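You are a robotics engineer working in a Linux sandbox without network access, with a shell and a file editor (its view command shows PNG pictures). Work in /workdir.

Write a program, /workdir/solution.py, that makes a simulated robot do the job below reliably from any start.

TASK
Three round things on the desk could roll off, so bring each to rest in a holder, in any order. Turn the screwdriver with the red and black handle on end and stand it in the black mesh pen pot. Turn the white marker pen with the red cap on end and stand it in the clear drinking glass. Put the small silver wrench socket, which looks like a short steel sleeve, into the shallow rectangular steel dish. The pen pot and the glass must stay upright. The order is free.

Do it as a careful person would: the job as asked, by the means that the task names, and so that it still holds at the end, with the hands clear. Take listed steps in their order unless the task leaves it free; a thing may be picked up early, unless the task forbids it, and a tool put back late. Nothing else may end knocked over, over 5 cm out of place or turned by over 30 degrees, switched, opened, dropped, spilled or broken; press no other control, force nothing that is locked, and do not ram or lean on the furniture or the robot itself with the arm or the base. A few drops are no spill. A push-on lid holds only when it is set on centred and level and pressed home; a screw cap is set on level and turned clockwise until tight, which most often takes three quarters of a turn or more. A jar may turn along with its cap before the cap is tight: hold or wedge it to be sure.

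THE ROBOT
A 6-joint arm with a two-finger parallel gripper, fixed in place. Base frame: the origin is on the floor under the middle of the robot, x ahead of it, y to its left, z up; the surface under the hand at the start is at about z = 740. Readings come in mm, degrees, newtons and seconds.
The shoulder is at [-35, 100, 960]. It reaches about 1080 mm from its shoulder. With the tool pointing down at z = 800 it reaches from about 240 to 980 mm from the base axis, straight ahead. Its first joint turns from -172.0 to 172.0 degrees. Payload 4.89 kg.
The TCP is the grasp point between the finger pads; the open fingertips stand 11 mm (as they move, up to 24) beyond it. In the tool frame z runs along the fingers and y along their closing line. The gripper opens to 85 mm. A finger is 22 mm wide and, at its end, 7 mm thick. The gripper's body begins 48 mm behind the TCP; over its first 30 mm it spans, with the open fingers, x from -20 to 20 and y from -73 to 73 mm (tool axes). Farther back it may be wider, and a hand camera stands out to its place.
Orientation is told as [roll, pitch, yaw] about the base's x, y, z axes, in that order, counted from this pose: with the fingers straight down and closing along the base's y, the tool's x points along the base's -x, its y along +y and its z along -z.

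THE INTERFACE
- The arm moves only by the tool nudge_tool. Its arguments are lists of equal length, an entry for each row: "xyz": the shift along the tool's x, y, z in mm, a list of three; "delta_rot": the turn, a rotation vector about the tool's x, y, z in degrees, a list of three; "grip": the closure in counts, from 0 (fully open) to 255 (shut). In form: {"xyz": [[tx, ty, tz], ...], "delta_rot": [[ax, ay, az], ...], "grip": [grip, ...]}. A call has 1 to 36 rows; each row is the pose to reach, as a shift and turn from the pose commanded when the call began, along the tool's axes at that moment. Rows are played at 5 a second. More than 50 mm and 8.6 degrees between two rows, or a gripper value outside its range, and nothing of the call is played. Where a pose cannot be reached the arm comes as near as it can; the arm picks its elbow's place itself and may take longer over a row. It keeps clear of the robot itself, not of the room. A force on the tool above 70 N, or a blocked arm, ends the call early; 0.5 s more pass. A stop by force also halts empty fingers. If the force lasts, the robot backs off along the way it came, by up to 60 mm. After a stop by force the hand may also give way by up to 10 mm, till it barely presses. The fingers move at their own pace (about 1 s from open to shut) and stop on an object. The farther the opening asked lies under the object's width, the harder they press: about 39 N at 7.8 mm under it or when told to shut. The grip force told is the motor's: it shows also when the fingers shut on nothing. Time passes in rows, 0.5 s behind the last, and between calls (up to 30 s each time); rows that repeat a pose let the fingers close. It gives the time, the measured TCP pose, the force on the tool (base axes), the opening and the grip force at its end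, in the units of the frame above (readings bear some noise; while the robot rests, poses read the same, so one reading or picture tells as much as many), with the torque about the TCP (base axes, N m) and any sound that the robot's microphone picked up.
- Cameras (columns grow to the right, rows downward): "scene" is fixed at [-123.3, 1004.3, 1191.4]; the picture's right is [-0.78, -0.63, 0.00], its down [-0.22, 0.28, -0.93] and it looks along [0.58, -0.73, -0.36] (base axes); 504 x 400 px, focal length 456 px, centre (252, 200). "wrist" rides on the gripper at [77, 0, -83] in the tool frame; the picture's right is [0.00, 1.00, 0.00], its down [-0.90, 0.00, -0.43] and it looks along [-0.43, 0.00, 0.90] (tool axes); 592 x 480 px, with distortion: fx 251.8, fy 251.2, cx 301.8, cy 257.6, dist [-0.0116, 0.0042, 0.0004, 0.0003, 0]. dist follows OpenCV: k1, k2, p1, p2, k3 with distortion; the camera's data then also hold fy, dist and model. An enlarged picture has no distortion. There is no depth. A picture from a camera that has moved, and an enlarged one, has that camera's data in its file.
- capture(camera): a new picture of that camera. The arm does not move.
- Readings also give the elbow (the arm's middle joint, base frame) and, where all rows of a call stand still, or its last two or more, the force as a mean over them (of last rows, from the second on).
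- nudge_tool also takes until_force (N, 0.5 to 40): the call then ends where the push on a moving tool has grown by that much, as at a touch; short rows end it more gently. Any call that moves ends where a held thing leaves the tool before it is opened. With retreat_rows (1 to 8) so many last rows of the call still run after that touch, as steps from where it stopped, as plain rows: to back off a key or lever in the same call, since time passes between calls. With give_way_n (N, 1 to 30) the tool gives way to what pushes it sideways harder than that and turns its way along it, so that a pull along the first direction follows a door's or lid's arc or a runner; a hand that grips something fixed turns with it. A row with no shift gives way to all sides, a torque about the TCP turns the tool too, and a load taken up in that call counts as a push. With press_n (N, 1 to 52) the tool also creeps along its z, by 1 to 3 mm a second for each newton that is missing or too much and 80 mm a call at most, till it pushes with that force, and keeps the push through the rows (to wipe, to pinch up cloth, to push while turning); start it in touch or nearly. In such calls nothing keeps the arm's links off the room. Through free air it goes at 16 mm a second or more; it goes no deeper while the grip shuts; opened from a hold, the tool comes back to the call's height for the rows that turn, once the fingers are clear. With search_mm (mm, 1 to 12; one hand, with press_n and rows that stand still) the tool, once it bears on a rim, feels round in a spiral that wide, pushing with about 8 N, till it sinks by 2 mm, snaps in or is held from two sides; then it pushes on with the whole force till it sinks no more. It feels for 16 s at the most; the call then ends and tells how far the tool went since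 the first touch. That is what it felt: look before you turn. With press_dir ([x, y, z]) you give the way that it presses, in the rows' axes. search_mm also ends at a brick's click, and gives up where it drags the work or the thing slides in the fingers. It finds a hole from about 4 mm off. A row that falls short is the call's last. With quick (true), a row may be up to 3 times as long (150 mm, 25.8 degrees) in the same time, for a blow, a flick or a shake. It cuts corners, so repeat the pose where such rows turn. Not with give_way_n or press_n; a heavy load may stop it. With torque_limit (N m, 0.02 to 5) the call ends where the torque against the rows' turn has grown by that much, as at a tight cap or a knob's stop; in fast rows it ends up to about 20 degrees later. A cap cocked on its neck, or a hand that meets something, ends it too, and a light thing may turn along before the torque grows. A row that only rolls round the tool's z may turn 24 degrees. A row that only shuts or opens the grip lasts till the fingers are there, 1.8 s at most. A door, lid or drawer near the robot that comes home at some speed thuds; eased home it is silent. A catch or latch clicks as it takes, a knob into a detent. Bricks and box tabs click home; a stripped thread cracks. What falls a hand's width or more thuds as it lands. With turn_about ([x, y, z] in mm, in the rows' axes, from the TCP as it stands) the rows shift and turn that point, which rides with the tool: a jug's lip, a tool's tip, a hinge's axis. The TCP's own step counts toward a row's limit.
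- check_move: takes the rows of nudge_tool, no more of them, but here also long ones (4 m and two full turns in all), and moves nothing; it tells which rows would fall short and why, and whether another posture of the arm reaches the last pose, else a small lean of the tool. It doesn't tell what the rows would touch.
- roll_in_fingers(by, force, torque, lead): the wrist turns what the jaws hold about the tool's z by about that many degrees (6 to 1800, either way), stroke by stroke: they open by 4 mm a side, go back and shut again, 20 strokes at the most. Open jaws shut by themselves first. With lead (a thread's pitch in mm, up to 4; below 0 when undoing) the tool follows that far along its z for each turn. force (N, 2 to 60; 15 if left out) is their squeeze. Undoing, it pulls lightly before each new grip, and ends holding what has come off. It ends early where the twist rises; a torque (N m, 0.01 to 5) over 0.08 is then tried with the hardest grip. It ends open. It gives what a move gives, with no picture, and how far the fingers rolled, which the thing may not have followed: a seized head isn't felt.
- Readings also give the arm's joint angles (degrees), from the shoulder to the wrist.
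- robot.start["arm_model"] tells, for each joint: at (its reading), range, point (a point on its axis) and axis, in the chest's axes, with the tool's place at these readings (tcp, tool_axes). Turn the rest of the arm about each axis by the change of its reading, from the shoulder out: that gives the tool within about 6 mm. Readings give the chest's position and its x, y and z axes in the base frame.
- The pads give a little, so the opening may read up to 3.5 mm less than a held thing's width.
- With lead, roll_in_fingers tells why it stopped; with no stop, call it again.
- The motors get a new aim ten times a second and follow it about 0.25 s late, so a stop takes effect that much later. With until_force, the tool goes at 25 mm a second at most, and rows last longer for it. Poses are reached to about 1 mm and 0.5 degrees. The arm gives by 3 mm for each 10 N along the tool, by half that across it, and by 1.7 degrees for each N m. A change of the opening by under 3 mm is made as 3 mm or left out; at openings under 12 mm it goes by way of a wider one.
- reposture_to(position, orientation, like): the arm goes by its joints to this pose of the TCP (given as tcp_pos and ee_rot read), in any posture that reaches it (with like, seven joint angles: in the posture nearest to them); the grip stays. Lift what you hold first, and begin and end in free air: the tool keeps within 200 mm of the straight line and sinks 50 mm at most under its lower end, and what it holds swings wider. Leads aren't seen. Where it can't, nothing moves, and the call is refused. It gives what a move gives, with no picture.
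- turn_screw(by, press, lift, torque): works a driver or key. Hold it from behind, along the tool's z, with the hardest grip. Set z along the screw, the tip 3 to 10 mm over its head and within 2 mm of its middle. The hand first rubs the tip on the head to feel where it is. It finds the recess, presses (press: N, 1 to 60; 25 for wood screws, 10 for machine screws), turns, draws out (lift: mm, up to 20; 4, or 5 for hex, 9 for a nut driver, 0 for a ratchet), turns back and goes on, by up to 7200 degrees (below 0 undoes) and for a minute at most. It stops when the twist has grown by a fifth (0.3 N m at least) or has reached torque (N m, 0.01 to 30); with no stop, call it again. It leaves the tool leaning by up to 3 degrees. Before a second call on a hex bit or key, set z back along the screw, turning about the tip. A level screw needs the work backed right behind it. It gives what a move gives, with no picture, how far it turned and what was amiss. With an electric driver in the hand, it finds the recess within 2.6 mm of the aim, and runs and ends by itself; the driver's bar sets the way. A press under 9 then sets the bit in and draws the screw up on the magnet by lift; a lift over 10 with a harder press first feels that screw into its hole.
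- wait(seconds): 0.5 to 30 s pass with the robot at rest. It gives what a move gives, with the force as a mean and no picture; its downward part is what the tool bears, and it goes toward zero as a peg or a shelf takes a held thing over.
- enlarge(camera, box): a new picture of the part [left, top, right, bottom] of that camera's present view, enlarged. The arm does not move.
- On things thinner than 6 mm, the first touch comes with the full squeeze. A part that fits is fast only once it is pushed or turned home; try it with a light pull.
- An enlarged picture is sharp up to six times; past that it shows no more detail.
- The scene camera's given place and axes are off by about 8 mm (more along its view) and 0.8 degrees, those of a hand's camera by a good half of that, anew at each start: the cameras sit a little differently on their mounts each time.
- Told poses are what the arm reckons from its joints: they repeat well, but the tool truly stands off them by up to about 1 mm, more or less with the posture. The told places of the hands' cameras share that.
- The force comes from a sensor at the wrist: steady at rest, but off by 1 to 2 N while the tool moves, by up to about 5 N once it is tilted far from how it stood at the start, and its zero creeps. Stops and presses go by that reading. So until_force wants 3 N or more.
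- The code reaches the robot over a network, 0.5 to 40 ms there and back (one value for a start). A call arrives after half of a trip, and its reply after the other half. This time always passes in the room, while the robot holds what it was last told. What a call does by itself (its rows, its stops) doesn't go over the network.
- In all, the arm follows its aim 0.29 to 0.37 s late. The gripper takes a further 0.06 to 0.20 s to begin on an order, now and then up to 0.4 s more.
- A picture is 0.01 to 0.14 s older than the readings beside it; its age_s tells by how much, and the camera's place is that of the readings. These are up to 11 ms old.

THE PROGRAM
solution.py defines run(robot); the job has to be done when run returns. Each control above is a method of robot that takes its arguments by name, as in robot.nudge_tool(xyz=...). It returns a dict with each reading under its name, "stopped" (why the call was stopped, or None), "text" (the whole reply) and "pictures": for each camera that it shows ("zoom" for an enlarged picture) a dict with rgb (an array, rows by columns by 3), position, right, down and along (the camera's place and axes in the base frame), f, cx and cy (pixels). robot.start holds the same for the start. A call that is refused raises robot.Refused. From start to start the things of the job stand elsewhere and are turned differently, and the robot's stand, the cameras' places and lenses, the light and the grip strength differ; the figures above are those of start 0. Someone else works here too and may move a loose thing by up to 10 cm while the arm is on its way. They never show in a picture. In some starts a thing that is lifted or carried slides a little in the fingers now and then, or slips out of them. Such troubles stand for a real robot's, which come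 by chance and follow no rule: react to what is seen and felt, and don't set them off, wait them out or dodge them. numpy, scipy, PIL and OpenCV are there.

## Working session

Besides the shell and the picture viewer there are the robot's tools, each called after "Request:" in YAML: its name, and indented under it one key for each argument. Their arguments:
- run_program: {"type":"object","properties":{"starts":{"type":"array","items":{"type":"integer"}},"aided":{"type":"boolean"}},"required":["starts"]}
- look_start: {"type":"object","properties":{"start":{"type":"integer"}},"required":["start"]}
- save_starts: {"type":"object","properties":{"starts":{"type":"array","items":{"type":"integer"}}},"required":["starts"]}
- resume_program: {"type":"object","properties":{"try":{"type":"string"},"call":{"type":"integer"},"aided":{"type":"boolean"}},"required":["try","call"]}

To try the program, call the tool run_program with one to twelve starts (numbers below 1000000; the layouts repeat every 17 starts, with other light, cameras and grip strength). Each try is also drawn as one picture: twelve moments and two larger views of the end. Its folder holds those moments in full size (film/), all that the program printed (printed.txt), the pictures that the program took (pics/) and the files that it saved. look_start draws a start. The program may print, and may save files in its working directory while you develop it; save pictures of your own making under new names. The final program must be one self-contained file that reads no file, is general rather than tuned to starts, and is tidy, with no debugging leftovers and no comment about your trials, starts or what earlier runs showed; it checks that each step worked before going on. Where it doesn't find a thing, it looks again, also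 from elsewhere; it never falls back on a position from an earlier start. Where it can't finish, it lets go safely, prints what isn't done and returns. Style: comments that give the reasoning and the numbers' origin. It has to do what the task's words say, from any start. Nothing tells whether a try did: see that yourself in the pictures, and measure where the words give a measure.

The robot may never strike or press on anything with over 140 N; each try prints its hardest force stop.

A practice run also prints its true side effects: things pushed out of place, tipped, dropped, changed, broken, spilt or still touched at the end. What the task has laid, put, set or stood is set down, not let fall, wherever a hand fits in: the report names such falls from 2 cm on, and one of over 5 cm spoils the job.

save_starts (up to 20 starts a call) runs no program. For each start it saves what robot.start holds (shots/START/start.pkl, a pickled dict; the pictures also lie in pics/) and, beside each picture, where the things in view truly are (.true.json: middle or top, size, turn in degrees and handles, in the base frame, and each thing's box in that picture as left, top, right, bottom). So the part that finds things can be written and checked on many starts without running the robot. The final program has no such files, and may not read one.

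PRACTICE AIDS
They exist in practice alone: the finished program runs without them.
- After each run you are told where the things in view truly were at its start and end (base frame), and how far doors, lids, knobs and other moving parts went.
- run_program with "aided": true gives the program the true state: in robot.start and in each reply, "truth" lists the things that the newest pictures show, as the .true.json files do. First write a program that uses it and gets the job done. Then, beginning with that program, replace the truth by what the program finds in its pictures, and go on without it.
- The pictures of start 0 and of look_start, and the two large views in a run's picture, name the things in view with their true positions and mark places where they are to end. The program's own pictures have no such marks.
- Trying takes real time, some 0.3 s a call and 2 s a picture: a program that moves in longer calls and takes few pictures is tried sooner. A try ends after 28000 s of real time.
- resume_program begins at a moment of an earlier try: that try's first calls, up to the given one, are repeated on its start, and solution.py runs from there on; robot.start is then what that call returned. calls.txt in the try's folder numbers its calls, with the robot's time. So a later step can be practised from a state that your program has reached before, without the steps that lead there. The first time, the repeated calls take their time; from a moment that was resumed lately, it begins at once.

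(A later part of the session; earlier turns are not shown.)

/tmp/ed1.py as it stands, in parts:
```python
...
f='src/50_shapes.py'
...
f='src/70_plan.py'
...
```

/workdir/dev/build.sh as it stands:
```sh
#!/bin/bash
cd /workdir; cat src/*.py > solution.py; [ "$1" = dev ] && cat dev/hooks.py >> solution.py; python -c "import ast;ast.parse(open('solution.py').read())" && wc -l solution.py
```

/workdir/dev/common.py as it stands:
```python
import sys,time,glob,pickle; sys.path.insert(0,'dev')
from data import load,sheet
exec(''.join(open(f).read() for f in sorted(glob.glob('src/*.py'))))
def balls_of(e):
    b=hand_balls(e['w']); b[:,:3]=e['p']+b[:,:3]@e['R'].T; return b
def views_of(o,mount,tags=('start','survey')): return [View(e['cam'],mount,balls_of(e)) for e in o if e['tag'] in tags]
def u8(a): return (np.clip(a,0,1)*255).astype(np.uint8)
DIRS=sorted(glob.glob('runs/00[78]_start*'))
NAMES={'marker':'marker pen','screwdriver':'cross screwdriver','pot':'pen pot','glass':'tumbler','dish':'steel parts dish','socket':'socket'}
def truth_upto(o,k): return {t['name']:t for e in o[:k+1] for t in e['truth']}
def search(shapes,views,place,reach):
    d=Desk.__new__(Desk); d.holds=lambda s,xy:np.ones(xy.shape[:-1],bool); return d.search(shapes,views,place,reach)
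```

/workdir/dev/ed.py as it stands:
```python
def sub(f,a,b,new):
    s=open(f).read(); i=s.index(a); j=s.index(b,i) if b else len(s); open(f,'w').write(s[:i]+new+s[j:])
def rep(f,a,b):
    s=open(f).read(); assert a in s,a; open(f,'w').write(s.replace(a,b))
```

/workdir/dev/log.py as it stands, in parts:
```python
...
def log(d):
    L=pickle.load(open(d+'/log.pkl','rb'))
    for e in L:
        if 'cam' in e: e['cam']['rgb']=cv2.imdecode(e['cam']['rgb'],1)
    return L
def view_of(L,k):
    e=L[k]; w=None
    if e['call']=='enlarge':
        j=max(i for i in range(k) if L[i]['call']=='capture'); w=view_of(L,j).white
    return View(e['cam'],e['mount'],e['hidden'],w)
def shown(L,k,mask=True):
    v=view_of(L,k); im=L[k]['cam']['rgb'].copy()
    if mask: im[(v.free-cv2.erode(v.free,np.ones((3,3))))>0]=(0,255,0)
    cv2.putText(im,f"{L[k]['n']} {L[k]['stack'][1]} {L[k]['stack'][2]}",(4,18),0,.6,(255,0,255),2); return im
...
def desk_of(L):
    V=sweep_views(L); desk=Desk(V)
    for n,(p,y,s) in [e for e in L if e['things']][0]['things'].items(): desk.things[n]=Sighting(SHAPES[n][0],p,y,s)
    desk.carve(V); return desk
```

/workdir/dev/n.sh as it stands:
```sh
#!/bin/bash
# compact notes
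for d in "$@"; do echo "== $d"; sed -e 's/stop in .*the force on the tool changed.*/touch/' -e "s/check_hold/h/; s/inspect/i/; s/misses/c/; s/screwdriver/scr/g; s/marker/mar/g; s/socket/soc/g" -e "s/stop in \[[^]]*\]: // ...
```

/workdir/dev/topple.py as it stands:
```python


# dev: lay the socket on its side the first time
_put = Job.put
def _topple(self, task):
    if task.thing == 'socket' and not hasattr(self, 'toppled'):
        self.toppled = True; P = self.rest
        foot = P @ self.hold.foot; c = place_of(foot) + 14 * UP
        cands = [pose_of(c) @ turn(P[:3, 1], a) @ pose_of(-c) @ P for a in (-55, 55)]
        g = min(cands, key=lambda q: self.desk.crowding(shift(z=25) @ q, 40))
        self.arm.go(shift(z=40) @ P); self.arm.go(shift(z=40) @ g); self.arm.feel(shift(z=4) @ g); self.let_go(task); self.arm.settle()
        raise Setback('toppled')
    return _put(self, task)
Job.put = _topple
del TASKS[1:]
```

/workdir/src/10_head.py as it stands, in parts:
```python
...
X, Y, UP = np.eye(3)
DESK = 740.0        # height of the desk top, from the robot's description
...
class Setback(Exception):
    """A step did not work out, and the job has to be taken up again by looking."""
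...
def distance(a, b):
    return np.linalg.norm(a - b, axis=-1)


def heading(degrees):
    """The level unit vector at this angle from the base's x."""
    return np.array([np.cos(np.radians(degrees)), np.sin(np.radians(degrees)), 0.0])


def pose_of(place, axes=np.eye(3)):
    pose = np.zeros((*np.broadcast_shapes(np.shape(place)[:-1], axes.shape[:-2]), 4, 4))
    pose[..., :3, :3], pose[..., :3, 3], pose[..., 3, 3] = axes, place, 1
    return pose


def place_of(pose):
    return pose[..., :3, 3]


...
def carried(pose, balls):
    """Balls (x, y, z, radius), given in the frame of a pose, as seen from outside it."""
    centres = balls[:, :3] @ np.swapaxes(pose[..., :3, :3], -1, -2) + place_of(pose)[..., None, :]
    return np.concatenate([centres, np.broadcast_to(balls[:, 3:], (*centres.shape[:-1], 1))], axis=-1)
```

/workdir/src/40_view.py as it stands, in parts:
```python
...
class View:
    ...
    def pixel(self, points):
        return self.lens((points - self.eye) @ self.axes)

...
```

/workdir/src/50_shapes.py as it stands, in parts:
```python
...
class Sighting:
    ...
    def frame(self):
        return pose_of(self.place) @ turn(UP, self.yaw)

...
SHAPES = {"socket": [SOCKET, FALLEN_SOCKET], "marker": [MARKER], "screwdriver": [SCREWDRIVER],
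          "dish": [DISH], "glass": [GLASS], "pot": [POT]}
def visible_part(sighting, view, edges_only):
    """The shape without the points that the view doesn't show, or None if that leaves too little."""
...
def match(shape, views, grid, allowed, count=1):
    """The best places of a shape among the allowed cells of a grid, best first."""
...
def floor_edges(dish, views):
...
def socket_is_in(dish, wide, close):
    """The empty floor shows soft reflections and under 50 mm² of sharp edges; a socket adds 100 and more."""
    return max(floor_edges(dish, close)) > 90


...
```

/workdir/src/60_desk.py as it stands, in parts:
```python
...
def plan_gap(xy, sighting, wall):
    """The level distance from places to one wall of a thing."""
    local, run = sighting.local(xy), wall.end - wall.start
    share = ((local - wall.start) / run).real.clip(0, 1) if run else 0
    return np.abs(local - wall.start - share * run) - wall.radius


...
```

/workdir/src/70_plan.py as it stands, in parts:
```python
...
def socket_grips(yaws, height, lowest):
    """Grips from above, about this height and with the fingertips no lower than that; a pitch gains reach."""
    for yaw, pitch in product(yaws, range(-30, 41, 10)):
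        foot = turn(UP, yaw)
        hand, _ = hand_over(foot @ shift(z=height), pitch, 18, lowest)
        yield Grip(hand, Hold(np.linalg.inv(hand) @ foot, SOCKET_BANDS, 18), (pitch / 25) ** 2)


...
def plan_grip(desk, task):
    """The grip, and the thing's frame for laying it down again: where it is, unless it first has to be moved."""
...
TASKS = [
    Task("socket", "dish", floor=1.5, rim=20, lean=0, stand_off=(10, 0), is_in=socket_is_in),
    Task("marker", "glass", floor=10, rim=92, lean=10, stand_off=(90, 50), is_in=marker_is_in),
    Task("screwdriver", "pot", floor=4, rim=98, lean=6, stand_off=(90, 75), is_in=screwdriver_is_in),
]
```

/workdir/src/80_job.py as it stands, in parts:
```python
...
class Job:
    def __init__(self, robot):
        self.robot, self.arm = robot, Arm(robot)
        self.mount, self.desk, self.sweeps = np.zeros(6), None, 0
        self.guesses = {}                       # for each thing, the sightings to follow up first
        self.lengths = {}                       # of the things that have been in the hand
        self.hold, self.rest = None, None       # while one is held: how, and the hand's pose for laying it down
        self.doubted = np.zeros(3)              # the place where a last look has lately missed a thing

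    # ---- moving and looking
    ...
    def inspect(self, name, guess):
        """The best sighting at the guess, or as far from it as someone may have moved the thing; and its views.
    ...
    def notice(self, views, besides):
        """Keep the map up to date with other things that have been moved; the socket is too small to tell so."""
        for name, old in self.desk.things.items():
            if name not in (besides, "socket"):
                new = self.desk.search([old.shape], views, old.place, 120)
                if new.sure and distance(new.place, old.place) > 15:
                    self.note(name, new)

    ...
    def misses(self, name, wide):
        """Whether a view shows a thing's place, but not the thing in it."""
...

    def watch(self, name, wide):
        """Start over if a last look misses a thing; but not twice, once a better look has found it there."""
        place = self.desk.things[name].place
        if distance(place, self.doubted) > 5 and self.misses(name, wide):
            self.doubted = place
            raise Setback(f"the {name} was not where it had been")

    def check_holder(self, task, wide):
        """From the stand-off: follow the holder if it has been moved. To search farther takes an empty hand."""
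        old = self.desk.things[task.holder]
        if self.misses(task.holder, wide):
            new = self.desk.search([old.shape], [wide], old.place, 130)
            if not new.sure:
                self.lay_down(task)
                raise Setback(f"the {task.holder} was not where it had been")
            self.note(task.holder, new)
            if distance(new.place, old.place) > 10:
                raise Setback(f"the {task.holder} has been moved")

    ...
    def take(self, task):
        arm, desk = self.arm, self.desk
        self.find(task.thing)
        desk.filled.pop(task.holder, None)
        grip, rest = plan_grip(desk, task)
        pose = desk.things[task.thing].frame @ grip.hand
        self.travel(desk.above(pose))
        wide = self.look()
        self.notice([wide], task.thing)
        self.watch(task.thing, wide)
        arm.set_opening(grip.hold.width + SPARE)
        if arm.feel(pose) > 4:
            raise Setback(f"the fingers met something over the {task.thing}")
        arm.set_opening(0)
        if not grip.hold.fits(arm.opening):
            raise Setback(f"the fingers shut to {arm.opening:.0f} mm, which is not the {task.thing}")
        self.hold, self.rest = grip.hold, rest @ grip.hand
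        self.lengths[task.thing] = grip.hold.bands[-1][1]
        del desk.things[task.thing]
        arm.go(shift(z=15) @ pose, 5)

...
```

```bash
cd /workdir; dev/n.sh runs/014_start{7,1,0,20}; python dev/e_miss.py runs/014_start*
```

```text
== runs/014_start7
26 i dish 1.42 e0;32 i soc 1.27 e1;35 c soc 1.20 e1;37 touch;37 take !the fingers met something over the soc;45 i dish 1.45 e0;51 i soc 1.25 e3;51 take !the hand has no room or reach to take the soc;51 stow the hand has no room or reach to take the soc;57 i glass 1.65 e2;63 i mar 1.23 e4;66 c mar 1.23 e4;70 take w20.0;72 h 0.92 d5;73 c glass 1.30 e1;75 h 0.91 d0;76 c glass 1.49 e0;79 c glass 1.34 e1;80 touch;82 put left 14.6;90 i glass 1.46 e2;red 1.0;90 stow None;96 i pot 1.39 e3;102 i scr 1.14 e2;105 c scr 1.13 e1;109 take w6.0;111 h 0.92 d0;112 c pot 1.05 e3;114 h 0.92 d1;115 c pot unseen;118 c pot 1.08 e2;120 touch;122 put left 13.3;130 i pot 1.26 e3;red 1.0;130 stow None;137 i dish 1.34 e0;143 i soc 1.29 e4;143 take !the hand has no room or reach to take the soc;143 stow the hand has no room or reach to take the soc;150 i glass 1.49 e1;red 1.0;150 stow None;156 i pot 1.25 e2;red 1.0;156 stow None;
== runs/014_start1
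26 i dish 1.15 e1;32 i soc 1.26 e1;35 c soc 1.18 e2;39 take w19.0;41 h 0.00 d0;42 c dish 1.00 e2;44 h 0.00 d0;45 c dish 0.90 e3;48 c dish 0.82 e2;49 touch;51 put left 14.9;59 i dish 1.11 e1;flo [197.   186.25];59 stow None;65 i glass 1.62 e1;71 i mar 1.25 e2;74 c mar 1.23 e3;78 take w20.1;79 stopped in row 4: the held thing left the tool; the commanded pose is now the measure;79 put !a move ended early (stopped in row 4: the held thing left the tool; the commande;89 i glass 1.64 e1;red 0.029999999329447746;95 i mar 1.25 e2;98 c mar 1.24 e2;102 take w20.1;104 h 0.88 d0;105 c glass 1.36 e3;107 h 0.88 d1;108 c glass 1.78 e2;111 c glass 1.51 e1;112 touch;114 put left 14.6;122 i glass 1.41 e1;red 1.0;122 stow None;128 i pot 1.40 e3;134 i scr 1.16 e0;140 i scr 1.16 e1;143 c scr 0.41 e89 MISSED;143 take !the scr was not where it had been;149 i pot 1.40 e4;161 i scr 1.18 e1;164 c scr 1.16 e1;168 take w33.3;169 stopped in row 5: the held thing left the tool; the commanded pose is now the measur;169 lay_down !a move ended early (stopped in row 5: the held thing left the tool; the co;169 put !a move ended early (stopped in row 5: the held thing left the tool; the command;179 i pot 1.41 e3;red 0.0;185 i scr 1.17 e0;188 c scr 1.17 e1;192 take w32.0;193 stopped in row 4: the held thing left the tool; the commanded pose is now the measur;193 lay_down !a move ended early (stopped in row 4: the held thing left the tool; the co;193 put !a move ended early (stopped in row 4: the held thing left the tool; the command;203 i pot 1.41 e3;red 0.0;209 i scr 1.17 e1;212 c scr 1.18 e1;216 take w33.3;220 lay_down ;220 put !the scr could not be held so that it goes into the pot;228 i pot 1.41 e3;red 0.0;234 i scr 1.15 e1;237 c scr 1.14 e0;241 take w6.1;243 h 0.95 d2;244 c pot 1.19 e3;246 h 0.95 d0;247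 c pot 1.13 e6;250 c pot 1.05 e2;252 touch;254 put left 13.1;262 i pot 1.20 e3;red 1.0;262 stow None;268 i dish 1.07 e2;flo [188.25 175.  ];268 stow None;274 i glass 1.47 e1;red 1.0;274 stow None;280 i pot 1.22 e3;red 1.0;280 stow None;
== runs/014_start0
26 i dish 1.42 e2;32 i soc 1.29 e2;35 c soc 0.18 e75 MISSED;35 take !the soc was not where it had been;41 i dish 1.40 e3;53 i soc 1.30 e2;57 c soc 1.41 e2;61 take w18.7;64 h 0.00 d0;65 c dish 1.25 e2;67 h 0.00 d0;68 c dish 1.33 e1;71 c dish 1.16 e0;72 touch;74 put left 14.3;82 i dish 1.36 e2;flo [192.75 208.25];82 stow None;88 i glass 1.63 e2;94 i mar 1.24 e3;97 c mar 1.23 e4;101 take w20.0;102 stopped in row 7: the held thing left the tool; the commanded pose is now the measur;102 put !a move ended early (stopped in row 7: the held thing left the tool; the command;112 i glass 1.60 e2;red 0.0;118 i mar 1.24 e2;121 c mar 1.23 e4;125 take w19.6;126 stopped in row 1: the held thing left the tool; the commanded pose is now the measur;126 put !a move ended early (stopped in row 1: the held thing left the tool; the command;136 i glass 1.62 e2;red 0.0;142 i mar 1.24 e2;145 c mar 1.23 e3;149 take w20.0;152 h 0.91 d6;153 c glass 1.15 e4;155 h 0.92 d0;156 c glass 1.37 e3;159 c glass 1.27 e3;160 touch;162 put left 15.3;170 i glass 1.49 e2;red 1.0;170 stow None;176 i pot 1.45 e2;182 i scr 1.20 e2;185 c scr 1.17 e1;189 take w6.4;191 h 0.90 d3;192 c pot 1.18 e3;194 h !the scr slid in the fingers;194 put !the scr slid in the fingers;197 h 0.92 d1;198 c pot 1.15 e2;200 h 0.92 d0;201 c pot 1.22 e4;204 c pot 0.91 e2;206 touch;208 put left 11.9;216 i pot 1.27 e2;red 1.0;216 stow None;222 i dish 1.36 e3;flo [277.5  191.75];222 stow None;228 i glass 1.40 e2;red 1.0;228 stow None;234 i pot 1.25 e3;red 1.0;234 stow None;
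== runs/014_start20
26 i dish 1.41 e2;32 i soc 1.14 e2;50 i soc 0.40 e522;53 c soc 1.20 e2;57 take w19.1;58 stopped in row 16: the held thing left the tool; the commanded pose is now the measur;58 put !a move ended early (stopped in row 16: the held thing left the tool; the command;68 i dish 1.40 e2;flo [100. 207.];68 stow None;74 i glass 1.48 e2;80 i mar 1.26 e1;83 c mar 1.23 e2;87 take w20.0;88 stopped in row 10: the held thing left the tool; the commanded pose is now the measur;88 put !a move ended early (stopped in row 10: the held thing left the tool; the command;98 i glass 1.54 e2;red 0.36000001430511475;110 i mar 1.26 e3;113 c mar 1.24 e3;117 take w18.0;119 h 0.89 d2;120 c glass 1.52 e3;122 h 0.90 d1;123 c glass 1.25 e2;126 c glass 1.24 e3;127 touch;129 put left 14.6;137 i glass 1.31 e2;red 1.0;137 stow None;143 i pot 1.34 e1;149 i scr 1.16 e2;153 c scr 1.13 e3;157 take w5.9;160 h 0.95 d3;161 c pot 1.08 e1;163 h 0.95 d1;164 c pot 1.18 e1;167 c pot 1.17 e1;169 touch;171 put left 11.8;179 i pot 1.20 e1;red 1.0;179 stow None;185 i dish 1.34 e1;flo [203. 158.];185 stow None;191 i glass 1.38 e2;red 1.0;191 stow None;197 i pot 1.24 e1;red 1.0;197 stow None;
socket true [1.18, 1.2, 1.2, 1.23] unseen 0 / 6 undetected [(1.21, 60), (0.36, 60)] unseen 1 / 36
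marker true [1.23, 1.23, 1.23, 1.23] unseen 0 / 10 undetected [(0.9, 30), (0.89, 30), (0.51, 30)] unseen 1 / 60
screwdriver true [1.13, 1.13, 1.13, 1.13] unseen 0 / 9 undetected [] unseen 0 / 54
dish true [0.82, 0.9, 0.94, 0.95] unseen 0 / 12 undetected [] unseen 6 / 72
glass true [1.17, 1.24, 1.25, 1.27] unseen 0 / 18 undetected [] unseen 7 / 108
pot true [0.91, 0.92, 0.94, 0.95] unseen 1 / 19 undetected [(1.05, 15), (0.14, 60)] unseen 23 / 114
```

```bash
cd /workdir && cat > /tmp/v.py <<'E'
exec(open('dev/log.py').read())
L=log('runs/014_start7')
for e in L[26:52]:
    if e['call'] in('capture',) or e['reading'].get('stopped'): print(e['n'],e['call'],e['stack'][1:3],np.round(e['reading'].get('tcp_pos',[0])),np.round(e['truth']['glass']['centre']),np.round(e['things']['glass'][0]),'tumbler' in e['fresh'])
ks=[k for k,e in enumerate(L) if e['call']=='capture' and 30<e['n']<52]
ims=[shown(L,k) for k in (ks[1],ks[-2],ks[-1])]
cv2.imwrite('/tmp/v.png',np.hstack(ims)[...,::-1])
E
python /tmp/v.py
```

```text
28 capture ['inspect(socket)', 'new'] [0] [528. 579. 786.] [528. 577. 740.] True
31 capture ['inspect(socket)', 'new'] [0] [528. 579. 786.] [528. 577. 740.] True
34 capture ['take', 'new'] [0] [608. 547. 786.] [528. 577. 740.] True
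37 nudge_tool ['feel', 'take'] [574. 502. 784.] [606. 530. 787.] [528. 577. 740.] True
41 capture ['inspect(dish)', 'new'] [0] [606. 529. 786.] [528. 577. 740.] True
44 capture ['inspect(dish)', 'new'] [0] [606. 529. 786.] [528. 577. 740.] True
47 capture ['inspect(socket)', 'new'] [0] [606. 529. 786.] [528. 577. 740.] True
50 capture ['inspect(socket)', 'new'] [0] [606. 529. 786.] [528. 577. 740.] True
```

View /tmp/v.png

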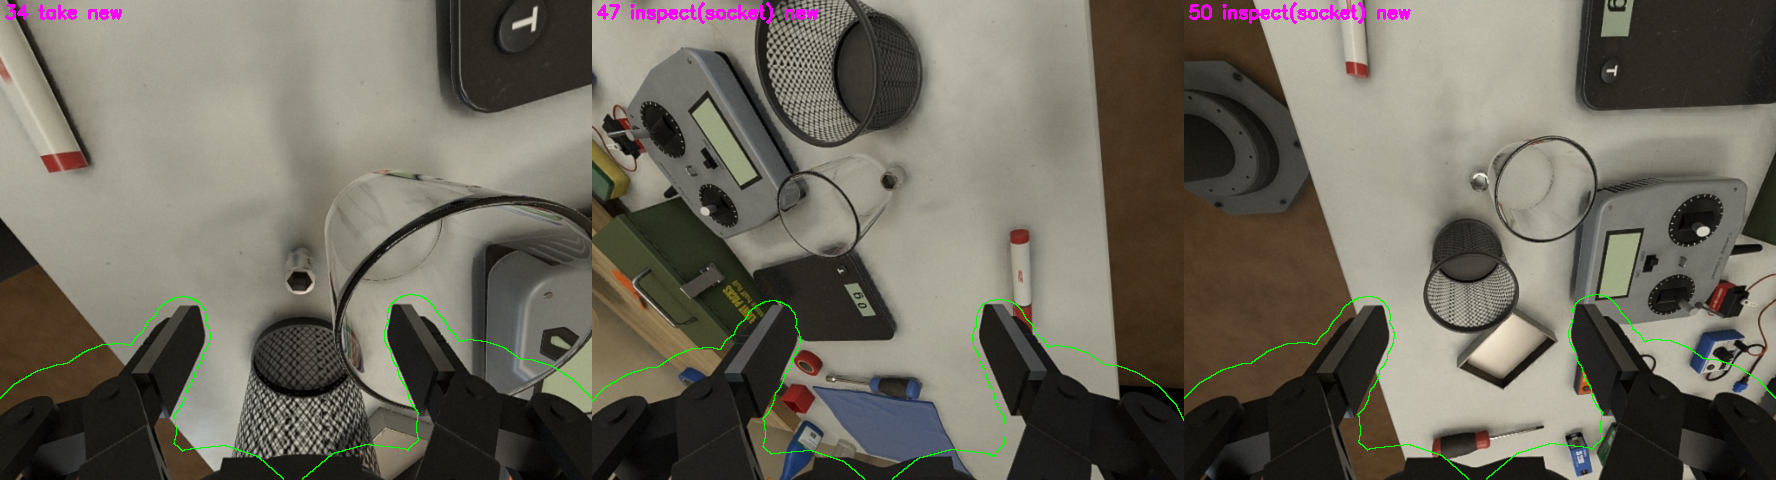

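```bash
cd /workdir && cat > /tmp/t.py <<'E'
exec(open('dev/log.py').read())
from multiprocessing import Pool
def one(d):
    cv2.setNumThreads(1); L=log(d); out=[]
    for k,e in enumerate(L):
        if e['call']=='capture' and e['stack'][1] in('take','put'):
            v=view_of(L,k)
            for n in('dish','glass','pot'):
                p,y,_=e['things'][n]; D=distance(p[:2],e['pose'][:2,3])
                if D>220 or (e['hold'] and TASKS[('socket','marker','screwdriver').index(e['task'])].holder==n): continue
                old=Sighting(SHAPES[n][0],p,y,1); sh=visible_part(old,v,True); moved=distance(p[:2],np.array(e['truth'][n]['centre'][:2]))
                s=sh and search([sh],[v],p,20); f=search([old.shape],[v],p,120)
                out.append((d[-7:],e['n'],e['stack'][1],n,int(D),int(moved),s and (round(float(s.score),2),int(distance(s.place,p))),(round(float(f.score),2),int(distance(f.place,p)))))
    # slips
    for k,e in enumerate(L):
        if 'left the tool' in (e['reading'].get('stopped') or ''):
            P=pose_of(e['reading']['tcp_pos'],Rotation.from_euler('xyz',e['reading']['ee_rot'],degrees=True).as_matrix()*[-1,1,-1])
            b=carried(P@e['hold'][0],np.array([(0,0,z,r) for s,t,r,_ in e['hold'][1] for z in(s,t)],float)); print(d[-7:],e['n'],e['task'],'low',round((b[:,2]-b[:,3]).min()-DESK),'tcp',round(P[2,3]-DESK))
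    return out
R=sum(Pool(2).map(one,sorted(glob.glob('runs/014*'))),[])
print(len(R),'unseen',sum(r[6] is None for r in R))
for r in R:
    if r[5]>10 or r[6] and(r[6][0]<.8 or r[6][1]>7) or r[7][1]>15 and r[7][0]>.7: print(r)
E
python /tmp/t.py
```

```text
_start1 79 marker low 47 tcp 88
_start1 169 screwdriver low 109 tcp 139
_start1 193 screwdriver low 90 tcp 120
_start0 102 marker low 61 tcp 90
_start0 126 marker low 17 tcp 45
start20 58 socket low 36 tcp 76
start20 88 marker low 65 tcp 134
61 unseen 26
('_start1', 110, 'put', 'pot', 178, 1, (0.69, 2), (1.14, 1))
('_start1', 163, 'take', 'dish', 119, 1, (0.58, 3), (0.52, 4))
('_start1', 187, 'take', 'dish', 111, 1, (0.59, 2), (0.7, 4))
('_start1', 211, 'take', 'dish', 115, 1, (0.61, 4), (0.67, 2))
('_start1', 249, 'put', 'glass', 181, 1, (0.75, 3), (0.61, 85))
('start20', 125, 'put', 'pot', 196, 1, (0.5, 5), (0.88, 6))
('start20', 166, 'put', 'glass', 201, 1, (0.53, 4), (0.4, 74))
('_start7', 34, 'take', 'glass', 88, 85, (0.4, 10), (0.77, 84))
```

```bash
cd /workdir && cat > /tmp/ed1.py <<'E'
exec(open('dev/ed.py').read())
f='src/80_job.py'
rep(f,'''        self.doubted = np.zeros(3)              # the place where a last look has lately missed a thing
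''','''        self.doubted = {}                       # for each thing, where a last look has lately missed it
''')
sub(f,'    def watch(','    def check_holder','''    def watch(self, name, wide):
        """Start over if a last look misses a thing, or half shows it elsewhere.

        But not twice at one place: by then a better look has found it there.
        """
        old = self.desk.things[name]
        if distance(old.place, self.doubted.get(name, 0)) > 5:
            new = self.desk.search([old.shape], [wide], old.place, 120)
            if (new.score > 0.7 and distance(new.place, old.place) > 15) or self.misses(name, wide):
                self.doubted[name] = old.place
                raise Setback(f"the {name} was not where it had been")

''')
rep(f,'''        self.notice([wide], task.thing)
        self.watch(task.thing, wide)
''','''        for name in (task.thing, "glass", "pot"):       # those two could be knocked over
            if distance(desk.things[name].place, place_of(pose)) < 220:
                self.watch(name, wide)
        self.notice([wide], task.thing)
''')
E
python /tmp/ed1.py
cat > dev/t_tight.py <<'E'
exec(open('dev/log.py').read())
from multiprocessing import Pool
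L=log('runs/014_start7'); desk=desk_of(L); del L
def one(a):
    name,D=a; task=[t for t in TASKS if t.thing==name][0]; out=''
    s=desk.things[name]; old=desk.things['glass']
    for ang in range(0,360,45):
        desk.things['glass']=replace(old,place=s.place+D*heading(ang))
        if min(plan_gap(desk.things['glass'].place,t,w) for n,t in desk.things.items() if n!='glass' for w in t.shape.walls)<36: out+='   -  '; continue
        try:
            g,rest=plan_grip(desk,task); z=(s.frame@g.hand)[:3,2]
            out+=f" {'M' if distance(place_of(rest),s.place)>1 else ' '}{np.degrees(np.arccos(-z[2])):3.0f} "
        except Setback as x: out+=' NONE '
    desk.things['glass']=old
    return name,D,out
for r in Pool(2).map(one,[('socket',D) for D in(46,50,55,60,70,80)]+[('marker',D) for D in(50,60,75,110)]): print(*r)
E
python dev/t_tight.py
```

```text
socket 46    -   NONE  NONE  NONE  NONE  NONE    -     -  
socket 50    -   NONE  NONE  NONE  NONE    40    -     -  
socket 55    -   NONE  NONE    10  NONE    30    -     -  
socket 60    30    40    10    10  NONE    30    -     -  
socket 70    20    30     0    10     0    30    -     -  
socket 80    20    30     0     0     0    20    -     -  
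marker 50    -     35    -     -     -     40    -     -  
marker 60    30    35    -     -     30    35    -     -  
marker 75    30    30    -     -     30    35    -     -  
marker 110    30    30    30    30    30    30    30    30 
```

```bash
cd /workdir && sed -i 's/product(yaws, range(-30, 41, 10))/product(yaws, range(-70, 71, 10))/' src/70_plan.py && python dev/t_tight.py | head -6; cat > /tmp/t.py <<'E'
exec(open('dev/log.py').read())
L=log('runs/014_start7'); k=[k for k,e in enumerate(L) if e['call']=='enlarge' and 'inspect(glass)' in e['stack']][:2]
ims=[]
for j in k:
    v=view_of(L,j); im=L[j]['cam']['rgb'].copy(); c=np.r_[L[j]['things']['glass'][0]]
    for h,r,col in((0,30,(255,0,0)),(91,38,(0,255,0))):
        for p in v.pixel(np.array([c+r*heading(a)+h*UP for a in range(0,360,10)])): cv2.circle(im,tuple(p.astype(int).tolist()),1,col,-1)
    ims.append(cv2.resize(im,(int(im.shape[1]*500/im.shape[0]),500)))
cv2.imwrite('/tmp/v.png',np.hstack(ims)[...,::-1])
E
python /tmp/t.py
```

```text
socket 46    -   NONE  NONE  NONE  NONE  NONE    -     -  
socket 50    -   NONE  NONE  NONE  NONE    40    -     -  
socket 55    -     60  NONE    10  NONE    30    -     -  
socket 60    30    40    10    10  NONE    30    -     -  
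socket 70    20    30     0    10     0    30    -     -  
socket 80    20    30     0     0     0    20    -     -  
```

View /tmp/v.png

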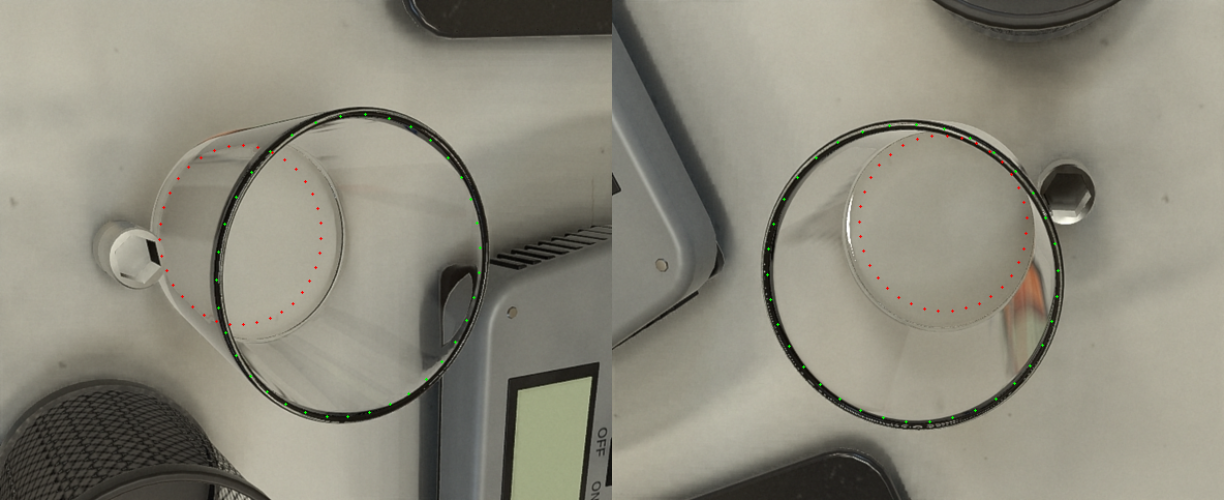

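```bash
cd /workdir && sed -i 's/product(yaws, range(-70, 71, 10))/product(yaws, range(-60, 61, 10))/' src/70_plan.py && dev/build.sh dev && cat dev/topple.py >> solution.py
```

```text
1389 solution.py
```

Request:
run_program:
  starts: [18,23,26,7]
  aided: true

```text
start 18: the program ran to its end; ended at 164 s after 95 calls; force stops 0; side effects: none; picture: runs/015_start18/film.png
truly, at the start (base frame, mm): cross screwdriver middle [902.0, 250.0, 755.0], turned -49.0 degrees; pen pot middle [569.0, 333.0, 789.0], turned 21.0 degrees; marker pen middle [419.0, 628.0, 749.0], turned 64.0 degrees; tumbler middle [482.0, 491.0, 786.0], turned 48.0 degrees; socket middle [651.0, 488.0, 754.0], turned -116.0 degrees; steel parts dish middle [857.0, 143.0, 750.0], turned -12.0 degrees
truly, at the end (base frame, mm): cross screwdriver middle [902.0, 250.0, 755.0], turned -49.0 degrees; pen pot middle [570.0, 331.0, 789.0], turned 21.0 degrees; marker pen middle [419.0, 628.0, 749.0], turned 64.0 degrees; tumbler middle [482.0, 491.0, 786.0], turned 48.0 degrees; socket middle [860.0, 143.0, 751.0], turned 160.0 degrees; steel parts dish middle [857.0, 143.0, 750.0], turned -12.0 degrees; three-cell battery pack middle [1077.0, 235.0, 754.0], turned -31.0 degrees; cell checker middle [912.0, 403.0, 749.0], turned -45.0 degrees; four-cell battery pack middle [1118.0, 297.0, 754.0], turned -54.0 degrees; checker lead middle [989.0, 424.0, 743.0]; checker plug middle [1050.0, 406.0, 745.0], turned -140.0 degrees
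truly, parts that move: transmitter power switch slides from 0 (shut) to 10 (open) mm: 0 at the start, 0 to 0 on the way, 0 at the end; elevator stick turns from 0 (shut) to 26 (open) degrees: 0 at the start, 0 to 0 on the way, 0 at the end; throttle stick turns from -26 (shut) to 26 (open) degrees: -26 at the start, -26 to -26 on the way, -26 at the end; aileron gimbal turns from 0 (shut) to 26 (open) degrees: 0 at the start, 0 to 0 on the way, 0 at the end; motor hold switch turns from -18 (shut) to 18 (open) degrees: 18 at the start, 18 to 18 on the way, 18 at the end; rudder gimbal turns from 0 (shut) to 26 (open) degrees: 0 at the start, 0 to 0 on the way, 0 at the end; checker step key slides from 0 (shut) to 2 (open) mm: -0 at the start, -0 to -0 on the way, -0 at the end; kitchen scale tare button slides from 0 (shut) to 2 (open) mm: -0 at the start, -0 to -0 on the way, -0 at the end

start 23: the program ran to its end; ended at 157 s after 91 calls; force stops 0; side effects: none; picture: runs/015_start23/film.png
truly, at the start (base frame, mm): cross screwdriver middle [753.0, 258.0, 755.0], turned -75.0 degrees; pen pot middle [482.0, 291.0, 789.0], turned -46.0 degrees; marker pen middle [203.0, 667.0, 749.0], turned -32.0 degrees; tumbler middle [426.0, 540.0, 786.0], turned 20.0 degrees; socket middle [693.0, 35.0, 754.0], turned -55.0 degrees; steel parts dish middle [635.0, 141.0, 750.0], turned 109.0 degrees
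truly, at the end (base frame, mm): cross screwdriver middle [753.0, 258.0, 755.0], turned -75.0 degrees; pen pot middle [482.0, 291.0, 789.0], turned -46.0 degrees; marker pen middle [203.0, 667.0, 749.0], turned -32.0 degrees; tumbler middle [426.0, 540.0, 786.0], turned 20.0 degrees; socket middle [637.0, 141.0, 751.0], turned -80.0 degrees; steel parts dish middle [635.0, 141.0, 750.0], turned 109.0 degrees; checker step key middle [849.0, 300.0, 759.0], slid to -0.0 (shut 0.0, open 2.0); cell checker middle [841.0, 332.0, 749.0], turned -45.0 degrees; transmitter power switch middle [698.0, 493.0, 790.0], slid to 0.0 (shut 0.0, open 10.0); elevator stick middle [763.0, 484.0, 810.0], turned to 0.0 degrees (shut 0.0, open 26.0); aileron gimbal middle [763.0, 484.0, 777.0], turned to 0.0 degrees (shut 0.0, open 26.0); radio transmitter middle [731.0, 519.0, 768.0], turned -45.0 degrees; checker lead middle [919.0, 353.0, 743.0]; throttle stick middle [687.0, 541.0, 806.0], turned to -26.0 degrees (shut -26.0, open 26.0); motor hold switch middle [809.0, 504.0, 804.0], turned to 18.0 degrees (shut -18.0, open 18.0); rudder gimbal middle [697.0, 551.0, 777.0], turned to 0.0 degrees (shut 0.0, open 26.0)
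truly, parts that move: checker step key slides from 0 (shut) to 2 (open) mm: -0 at the start, -0 to -0 on the way, -0 at the end; elevator stick turns from 0 (shut) to 26 (open) degrees: 0 at the start, 0 to 0 on the way, 0 at the end; aileron gimbal turns from 0 (shut) to 26 (open) degrees: 0 at the start, 0 to 0 on the way, 0 at the end; throttle stick turns from -26 (shut) to 26 (open) degrees: -26 at the start, -26 to -26 on the way, -26 at the end; motor hold switch turns from -18 (shut) to 18 (open) degrees: 18 at the start, 18 to 18 on the way, 18 at the end; rudder gimbal turns from 0 (shut) to 26 (open) degrees: 0 at the start, 0 to 0 on the way, 0 at the end; kitchen scale tare button slides from 0 (shut) to 2 (open) mm: -0 at the start, -0 to -0 on the way, -0 at the end; transmitter power switch slides from 0 (shut) to 10 (open) mm: 0 at the start, 0 to 0 on the way, 0 at the end

start 26: the program ran to its end; ended at 167 s after 95 calls; force stops 0; side effects: none; picture: runs/015_start26/film.png
truly, at the start (base frame, mm): cross screwdriver middle [817.0, 200.0, 755.0], turned -48.0 degrees; pen pot middle [556.0, 238.0, 789.0], turned 46.0 degrees; marker pen middle [263.0, 658.0, 749.0], turned -30.0 degrees; tumbler middle [582.0, 354.0, 786.0], turned -141.0 degrees; socket middle [460.0, 285.0, 754.0], turned 146.0 degrees; steel parts dish middle [808.0, 66.0, 750.0], turned 110.0 degrees
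truly, at the end (base frame, mm): cross screwdriver middle [817.0, 200.0, 755.0], turned -48.0 degrees; pen pot middle [556.0, 238.0, 789.0], turned 46.0 degrees; marker pen middle [263.0, 658.0, 749.0], turned -30.0 degrees; tumbler middle [582.0, 354.0, 786.0], turned -141.0 degrees; socket middle [807.0, 67.0, 751.0], turned 120.0 degrees; steel parts dish middle [808.0, 66.0, 750.0], turned 110.0 degrees; checker step key middle [849.0, 300.0, 759.0], slid to -0.0 (shut 0.0, open 2.0); three-cell battery pack middle [1007.0, 164.0, 754.0], turned -31.0 degrees; cell checker middle [841.0, 332.0, 749.0], turned -45.0 degrees; four-cell battery pack middle [1047.0, 226.0, 754.0], turned -54.0 degrees; checker lead middle [919.0, 353.0, 743.0]; checker plug middle [979.0, 335.0, 745.0], turned -140.0 degrees; three-cell battery pack middle [1082.0, 290.0, 754.0], turned -41.0 degrees; elevator stick middle [763.0, 484.0, 810.0], turned to 0.0 degrees (shut 0.0, open 26.0); aileron gimbal middle [763.0, 484.0, 777.0], turned to 0.0 degrees (shut 0.0, open 26.0); motor hold switch middle [809.0, 504.0, 804.0], turned to 18.0 degrees (shut -18.0, open 18.0)
truly, parts that move: elevator stick turns from 0 (shut) to 26 (open) degrees: 0 at the start, 0 to 0 on the way, 0 at the end; aileron gimbal turns from 0 (shut) to 26 (open) degrees: 0 at the start, 0 to 0 on the way, 0 at the end; throttle stick turns from -26 (shut) to 26 (open) degrees: -26 at the start, -26 to -26 on the way, -26 at the end; motor hold switch turns from -18 (shut) to 18 (open) degrees: 18 at the start, 18 to 18 on the way, 18 at the end; rudder gimbal turns from 0 (shut) to 26 (open) degrees: 0 at the start, 0 to 0 on the way, 0 at the end; kitchen scale tare button slides from 0 (shut) to 2 (open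) mm: -0 at the start, -0 to -0 on the way, -0 at the end; transmitter power switch slides from 0 (shut) to 10 (open) mm: 0 at the start, 0 to 0 on the way, 0 at the end; checker step key slides from 0 (shut) to 2 (open) mm: -0 at the start, -0 to -0 on the way, -0 at the end

start 7: the program ran to its end; ended at 134 s after 72 calls; force stops 0; side effects: none; picture: runs/015_start7/film.png
truly, at the start (base frame, mm): cross screwdriver middle [886.0, 178.0, 755.0], turned 46.0 degrees; pen pot middle [619.0, 427.0, 789.0], turned 57.0 degrees; marker pen middle [399.0, 549.0, 749.0], turned 127.0 degrees; tumbler middle [528.0, 579.0, 786.0], turned 0.0 degrees; socket middle [575.0, 503.0, 754.0], turned 146.0 degrees; steel parts dish middle [761.0, 347.0, 750.0], turned 93.0 degrees
truly, at the end (base frame, mm): cross screwdriver middle [886.0, 178.0, 755.0], turned 46.0 degrees; pen pot middle [619.0, 427.0, 789.0], turned 57.0 degrees; marker pen middle [399.0, 549.0, 749.0], turned 127.0 degrees; tumbler middle [527.0, 579.0, 786.0], turned 3.0 degrees; socket middle [760.0, 347.0, 757.0], turned -144.0 degrees; steel parts dish middle [761.0, 347.0, 750.0], turned 93.0 degrees; checker step key middle [919.0, 371.0, 759.0], slid to -0.0 (shut 0.0, open 2.0); cell checker middle [912.0, 403.0, 749.0], turned -45.0 degrees; elevator stick middle [833.0, 555.0, 810.0], turned to 0.0 degrees (shut 0.0, open 26.0); aileron gimbal middle [833.0, 555.0, 777.0], turned to 0.0 degrees (shut 0.0, open 26.0); radio transmitter middle [801.0, 590.0, 768.0], turned -45.0 degrees; checker lead middle [989.0, 424.0, 743.0]; throttle stick middle [757.0, 612.0, 806.0], turned to -26.0 degrees (shut -26.0, open 26.0); rudder gimbal middle [767.0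, 622.0, 777.0], turned to 0.0 degrees (shut 0.0, open 26.0); checker plug middle [1050.0, 406.0, 745.0], turned -140.0 degrees; three-cell battery pack middle [1077.0, 236.0, 754.0], turned -31.0 degrees
truly, parts that move: elevator stick turns from 0 (shut) to 26 (open) degrees: 0 at the start, 0 to 0 on the way, 0 at the end; throttle stick turns from -26 (shut) to 26 (open) degrees: -26 at the start, -26 to -26 on the way, -26 at the end; aileron gimbal turns from 0 (shut) to 26 (open) degrees: 0 at the start, 0 to 0 on the way, 0 at the end; rudder gimbal turns from 0 (shut) to 26 (open) degrees: 0 at the start, 0 to 0 on the way, 0 at the end; checker step key slides from 0 (shut) to 2 (open) mm: -0 at the start, -0 to -0 on the way, -0 at the end; kitchen scale tare button slides from 0 (shut) to 2 (open) mm: -0 at the start, -0 to -0 on the way, -0 at the end; transmitter power switch slides from 0 (shut) to 10 (open) mm: 0 at the start, 0 to 0 on the way, 0 at the end; motor hold switch turns from -18 (shut) to 18 (open) degrees: 18 at the start, 18 to 18 on the way, 18 at the end
```

```bash
cd /workdir; dev/n.sh runs/015_start*
```

```text
== runs/015_start18
26 i dish 1.27 e2;32 i soc 1.30 e1;35 c soc 1.14 e1;36 c glass unseen;37 c pot unseen;41 take w19.0;44 touch;54 i dish 1.28 e2;flo [0.5 5. ];60 i soc 1.24 e2;63 c soc 1.30 e3;64 c glass unseen;65 c pot unseen;69 take w19.0;71 h 0.00 d0;72 c dish 1.06 e4;74 h 0.00 d0;75 c dish 0.95 e4;78 c dish 0.89 e3;79 touch;81 put left 13.2;89 i dish 1.24 e3;flo [248.75 242.  ];89 stow None;95 i dish 1.32 e1;flo [278.25 229.25];95 stow None;
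== runs/015_start23
26 i dish 1.45 e2;32 i soc 1.28 e1;35 c soc 1.28 e3;39 take w19.2;52 i dish 1.46 e2;flo [0. 0.];58 i soc 1.26 e2;61 c soc 1.16 e2;65 take w19.6;67 h 0.00 d0;68 c dish 1.07 e4;70 h 0.00 d0;71 c dish 0.98 e2;74 c dish 0.95 e1;75 touch;77 put left 14.0;85 i dish 1.42 e2;flo [276.25 305.25];85 stow None;91 i dish 1.42 e2;flo [304.5  256.25];91 stow None;
== runs/015_start26
26 i dish 1.31 e1;32 i soc 1.27 e2;35 c soc 1.33 e0;36 c glass unseen;37 c pot unseen;41 take w19.2;54 i dish 1.26 e2;flo [69.75  3.  ];60 i soc 1.31 e2;63 c soc 1.11 e5;64 c glass unseen;65 c pot unseen;69 take w19.2;71 h 0.00 d0;72 c dish 0.89 e3;74 h 0.00 d0;75 c dish 1.01 e2;78 c dish 0.96 e3;79 touch;81 put left 13.8;89 i dish 1.33 e1;flo [243.75 248.25];89 stow None;95 i dish 1.25 e2;flo [309.25 227.75];95 stow None;
== runs/015_start7
26 i dish 1.42 e1;32 i soc 1.25 e1;35 c soc 1.18 e1;36 c glass 1.74 e1;37 c pot unseen;41 take w19.2;45 put !a move ended early (None);48 h 0.00 d0;49 c dish 1.06 e3;51 h 0.00 d0;52 c dish 1.05 e3;55 c dish 1.03 e0;56 touch;58 put left 12.9;66 i dish 1.43 e0;flo [190.5 181.5];66 stow None;72 i dish 1.44 e0;flo [190.25 190.25];72 stow None;
```

```bash
cd /workdir && python - <<'E'
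exec(open('dev/ed.py').read())
rep('src/50_shapes.py','''    """The empty floor shows soft reflections and under 50 mm² of sharp edges; a socket adds 100 and more."""
    return max(floor_edges(dish, close)) > 90''','''    """The empty floor shows soft reflections and up to 40 mm² of sharp edges; a socket adds 100 and more."""
    return np.mean(floor_edges(dish, close)) > 80''')
E
dev/build.sh dev
cat > dev/odd.sh <<'E'
#!/bin/bash
# only the unusual notes
for d in "$@"; do echo -n "== ${d#runs/}: "; python - $d <<'P'
import sys,re
out=[]
for l in open(sys.argv[1]+'/notes.txt').read().split('\n'):
    odd='!' in l and not l.split('] ')[1].startswith(('put !a move','lay_down !a move')) or 'MISSED' in l or ('stop in' in l and 'force on the tool changed' not in l) or ('stow' in l and 'None' not in l) or 'lay_down' in l and '!' not in l
    m=re.search(r'inspect \w+ ([\d.]+)( e(\d+))?',l); odd|=bool(m and(float(m[1])<1.08 or m[3] and int(m[3])>4))
    m=re.search(r'check_hold ([\d.]+) d(\d+)',l); odd|=bool(m and(0<float(m[1])<.8 or int(m[2])>6))
    m=re.search(r'misses \w+ ([\d.]+)( e(\d+))?',l); odd|=bool(m and(float(m[1])<.8 or m[3] and int(m[3])>6))
    m=re.search(r'left ([\d.]+)',l); odd|=bool(m and not 9<float(m[1])<19)
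    m=re.match(r'red ([\d.]+)',l); odd|=bool(m and .4<float(m[1])<.95)
    m=re.match(r'flo \[\s*([\d.]+)\s+([\d.]+)',l); odd|=bool(m and 80<float(m[1])+float(m[2])<280)
    if odd: out.append(re.sub(r'stop in \[.*?\]: ','',re.sub(r'stopped in row \d+: the held thing left.*','SLIP',l)).replace('screwdriver','scr')[:100])
print('; '.join(out))
P
done
E
chmod +x dev/odd.sh
```

```text
1389 solution.py
```

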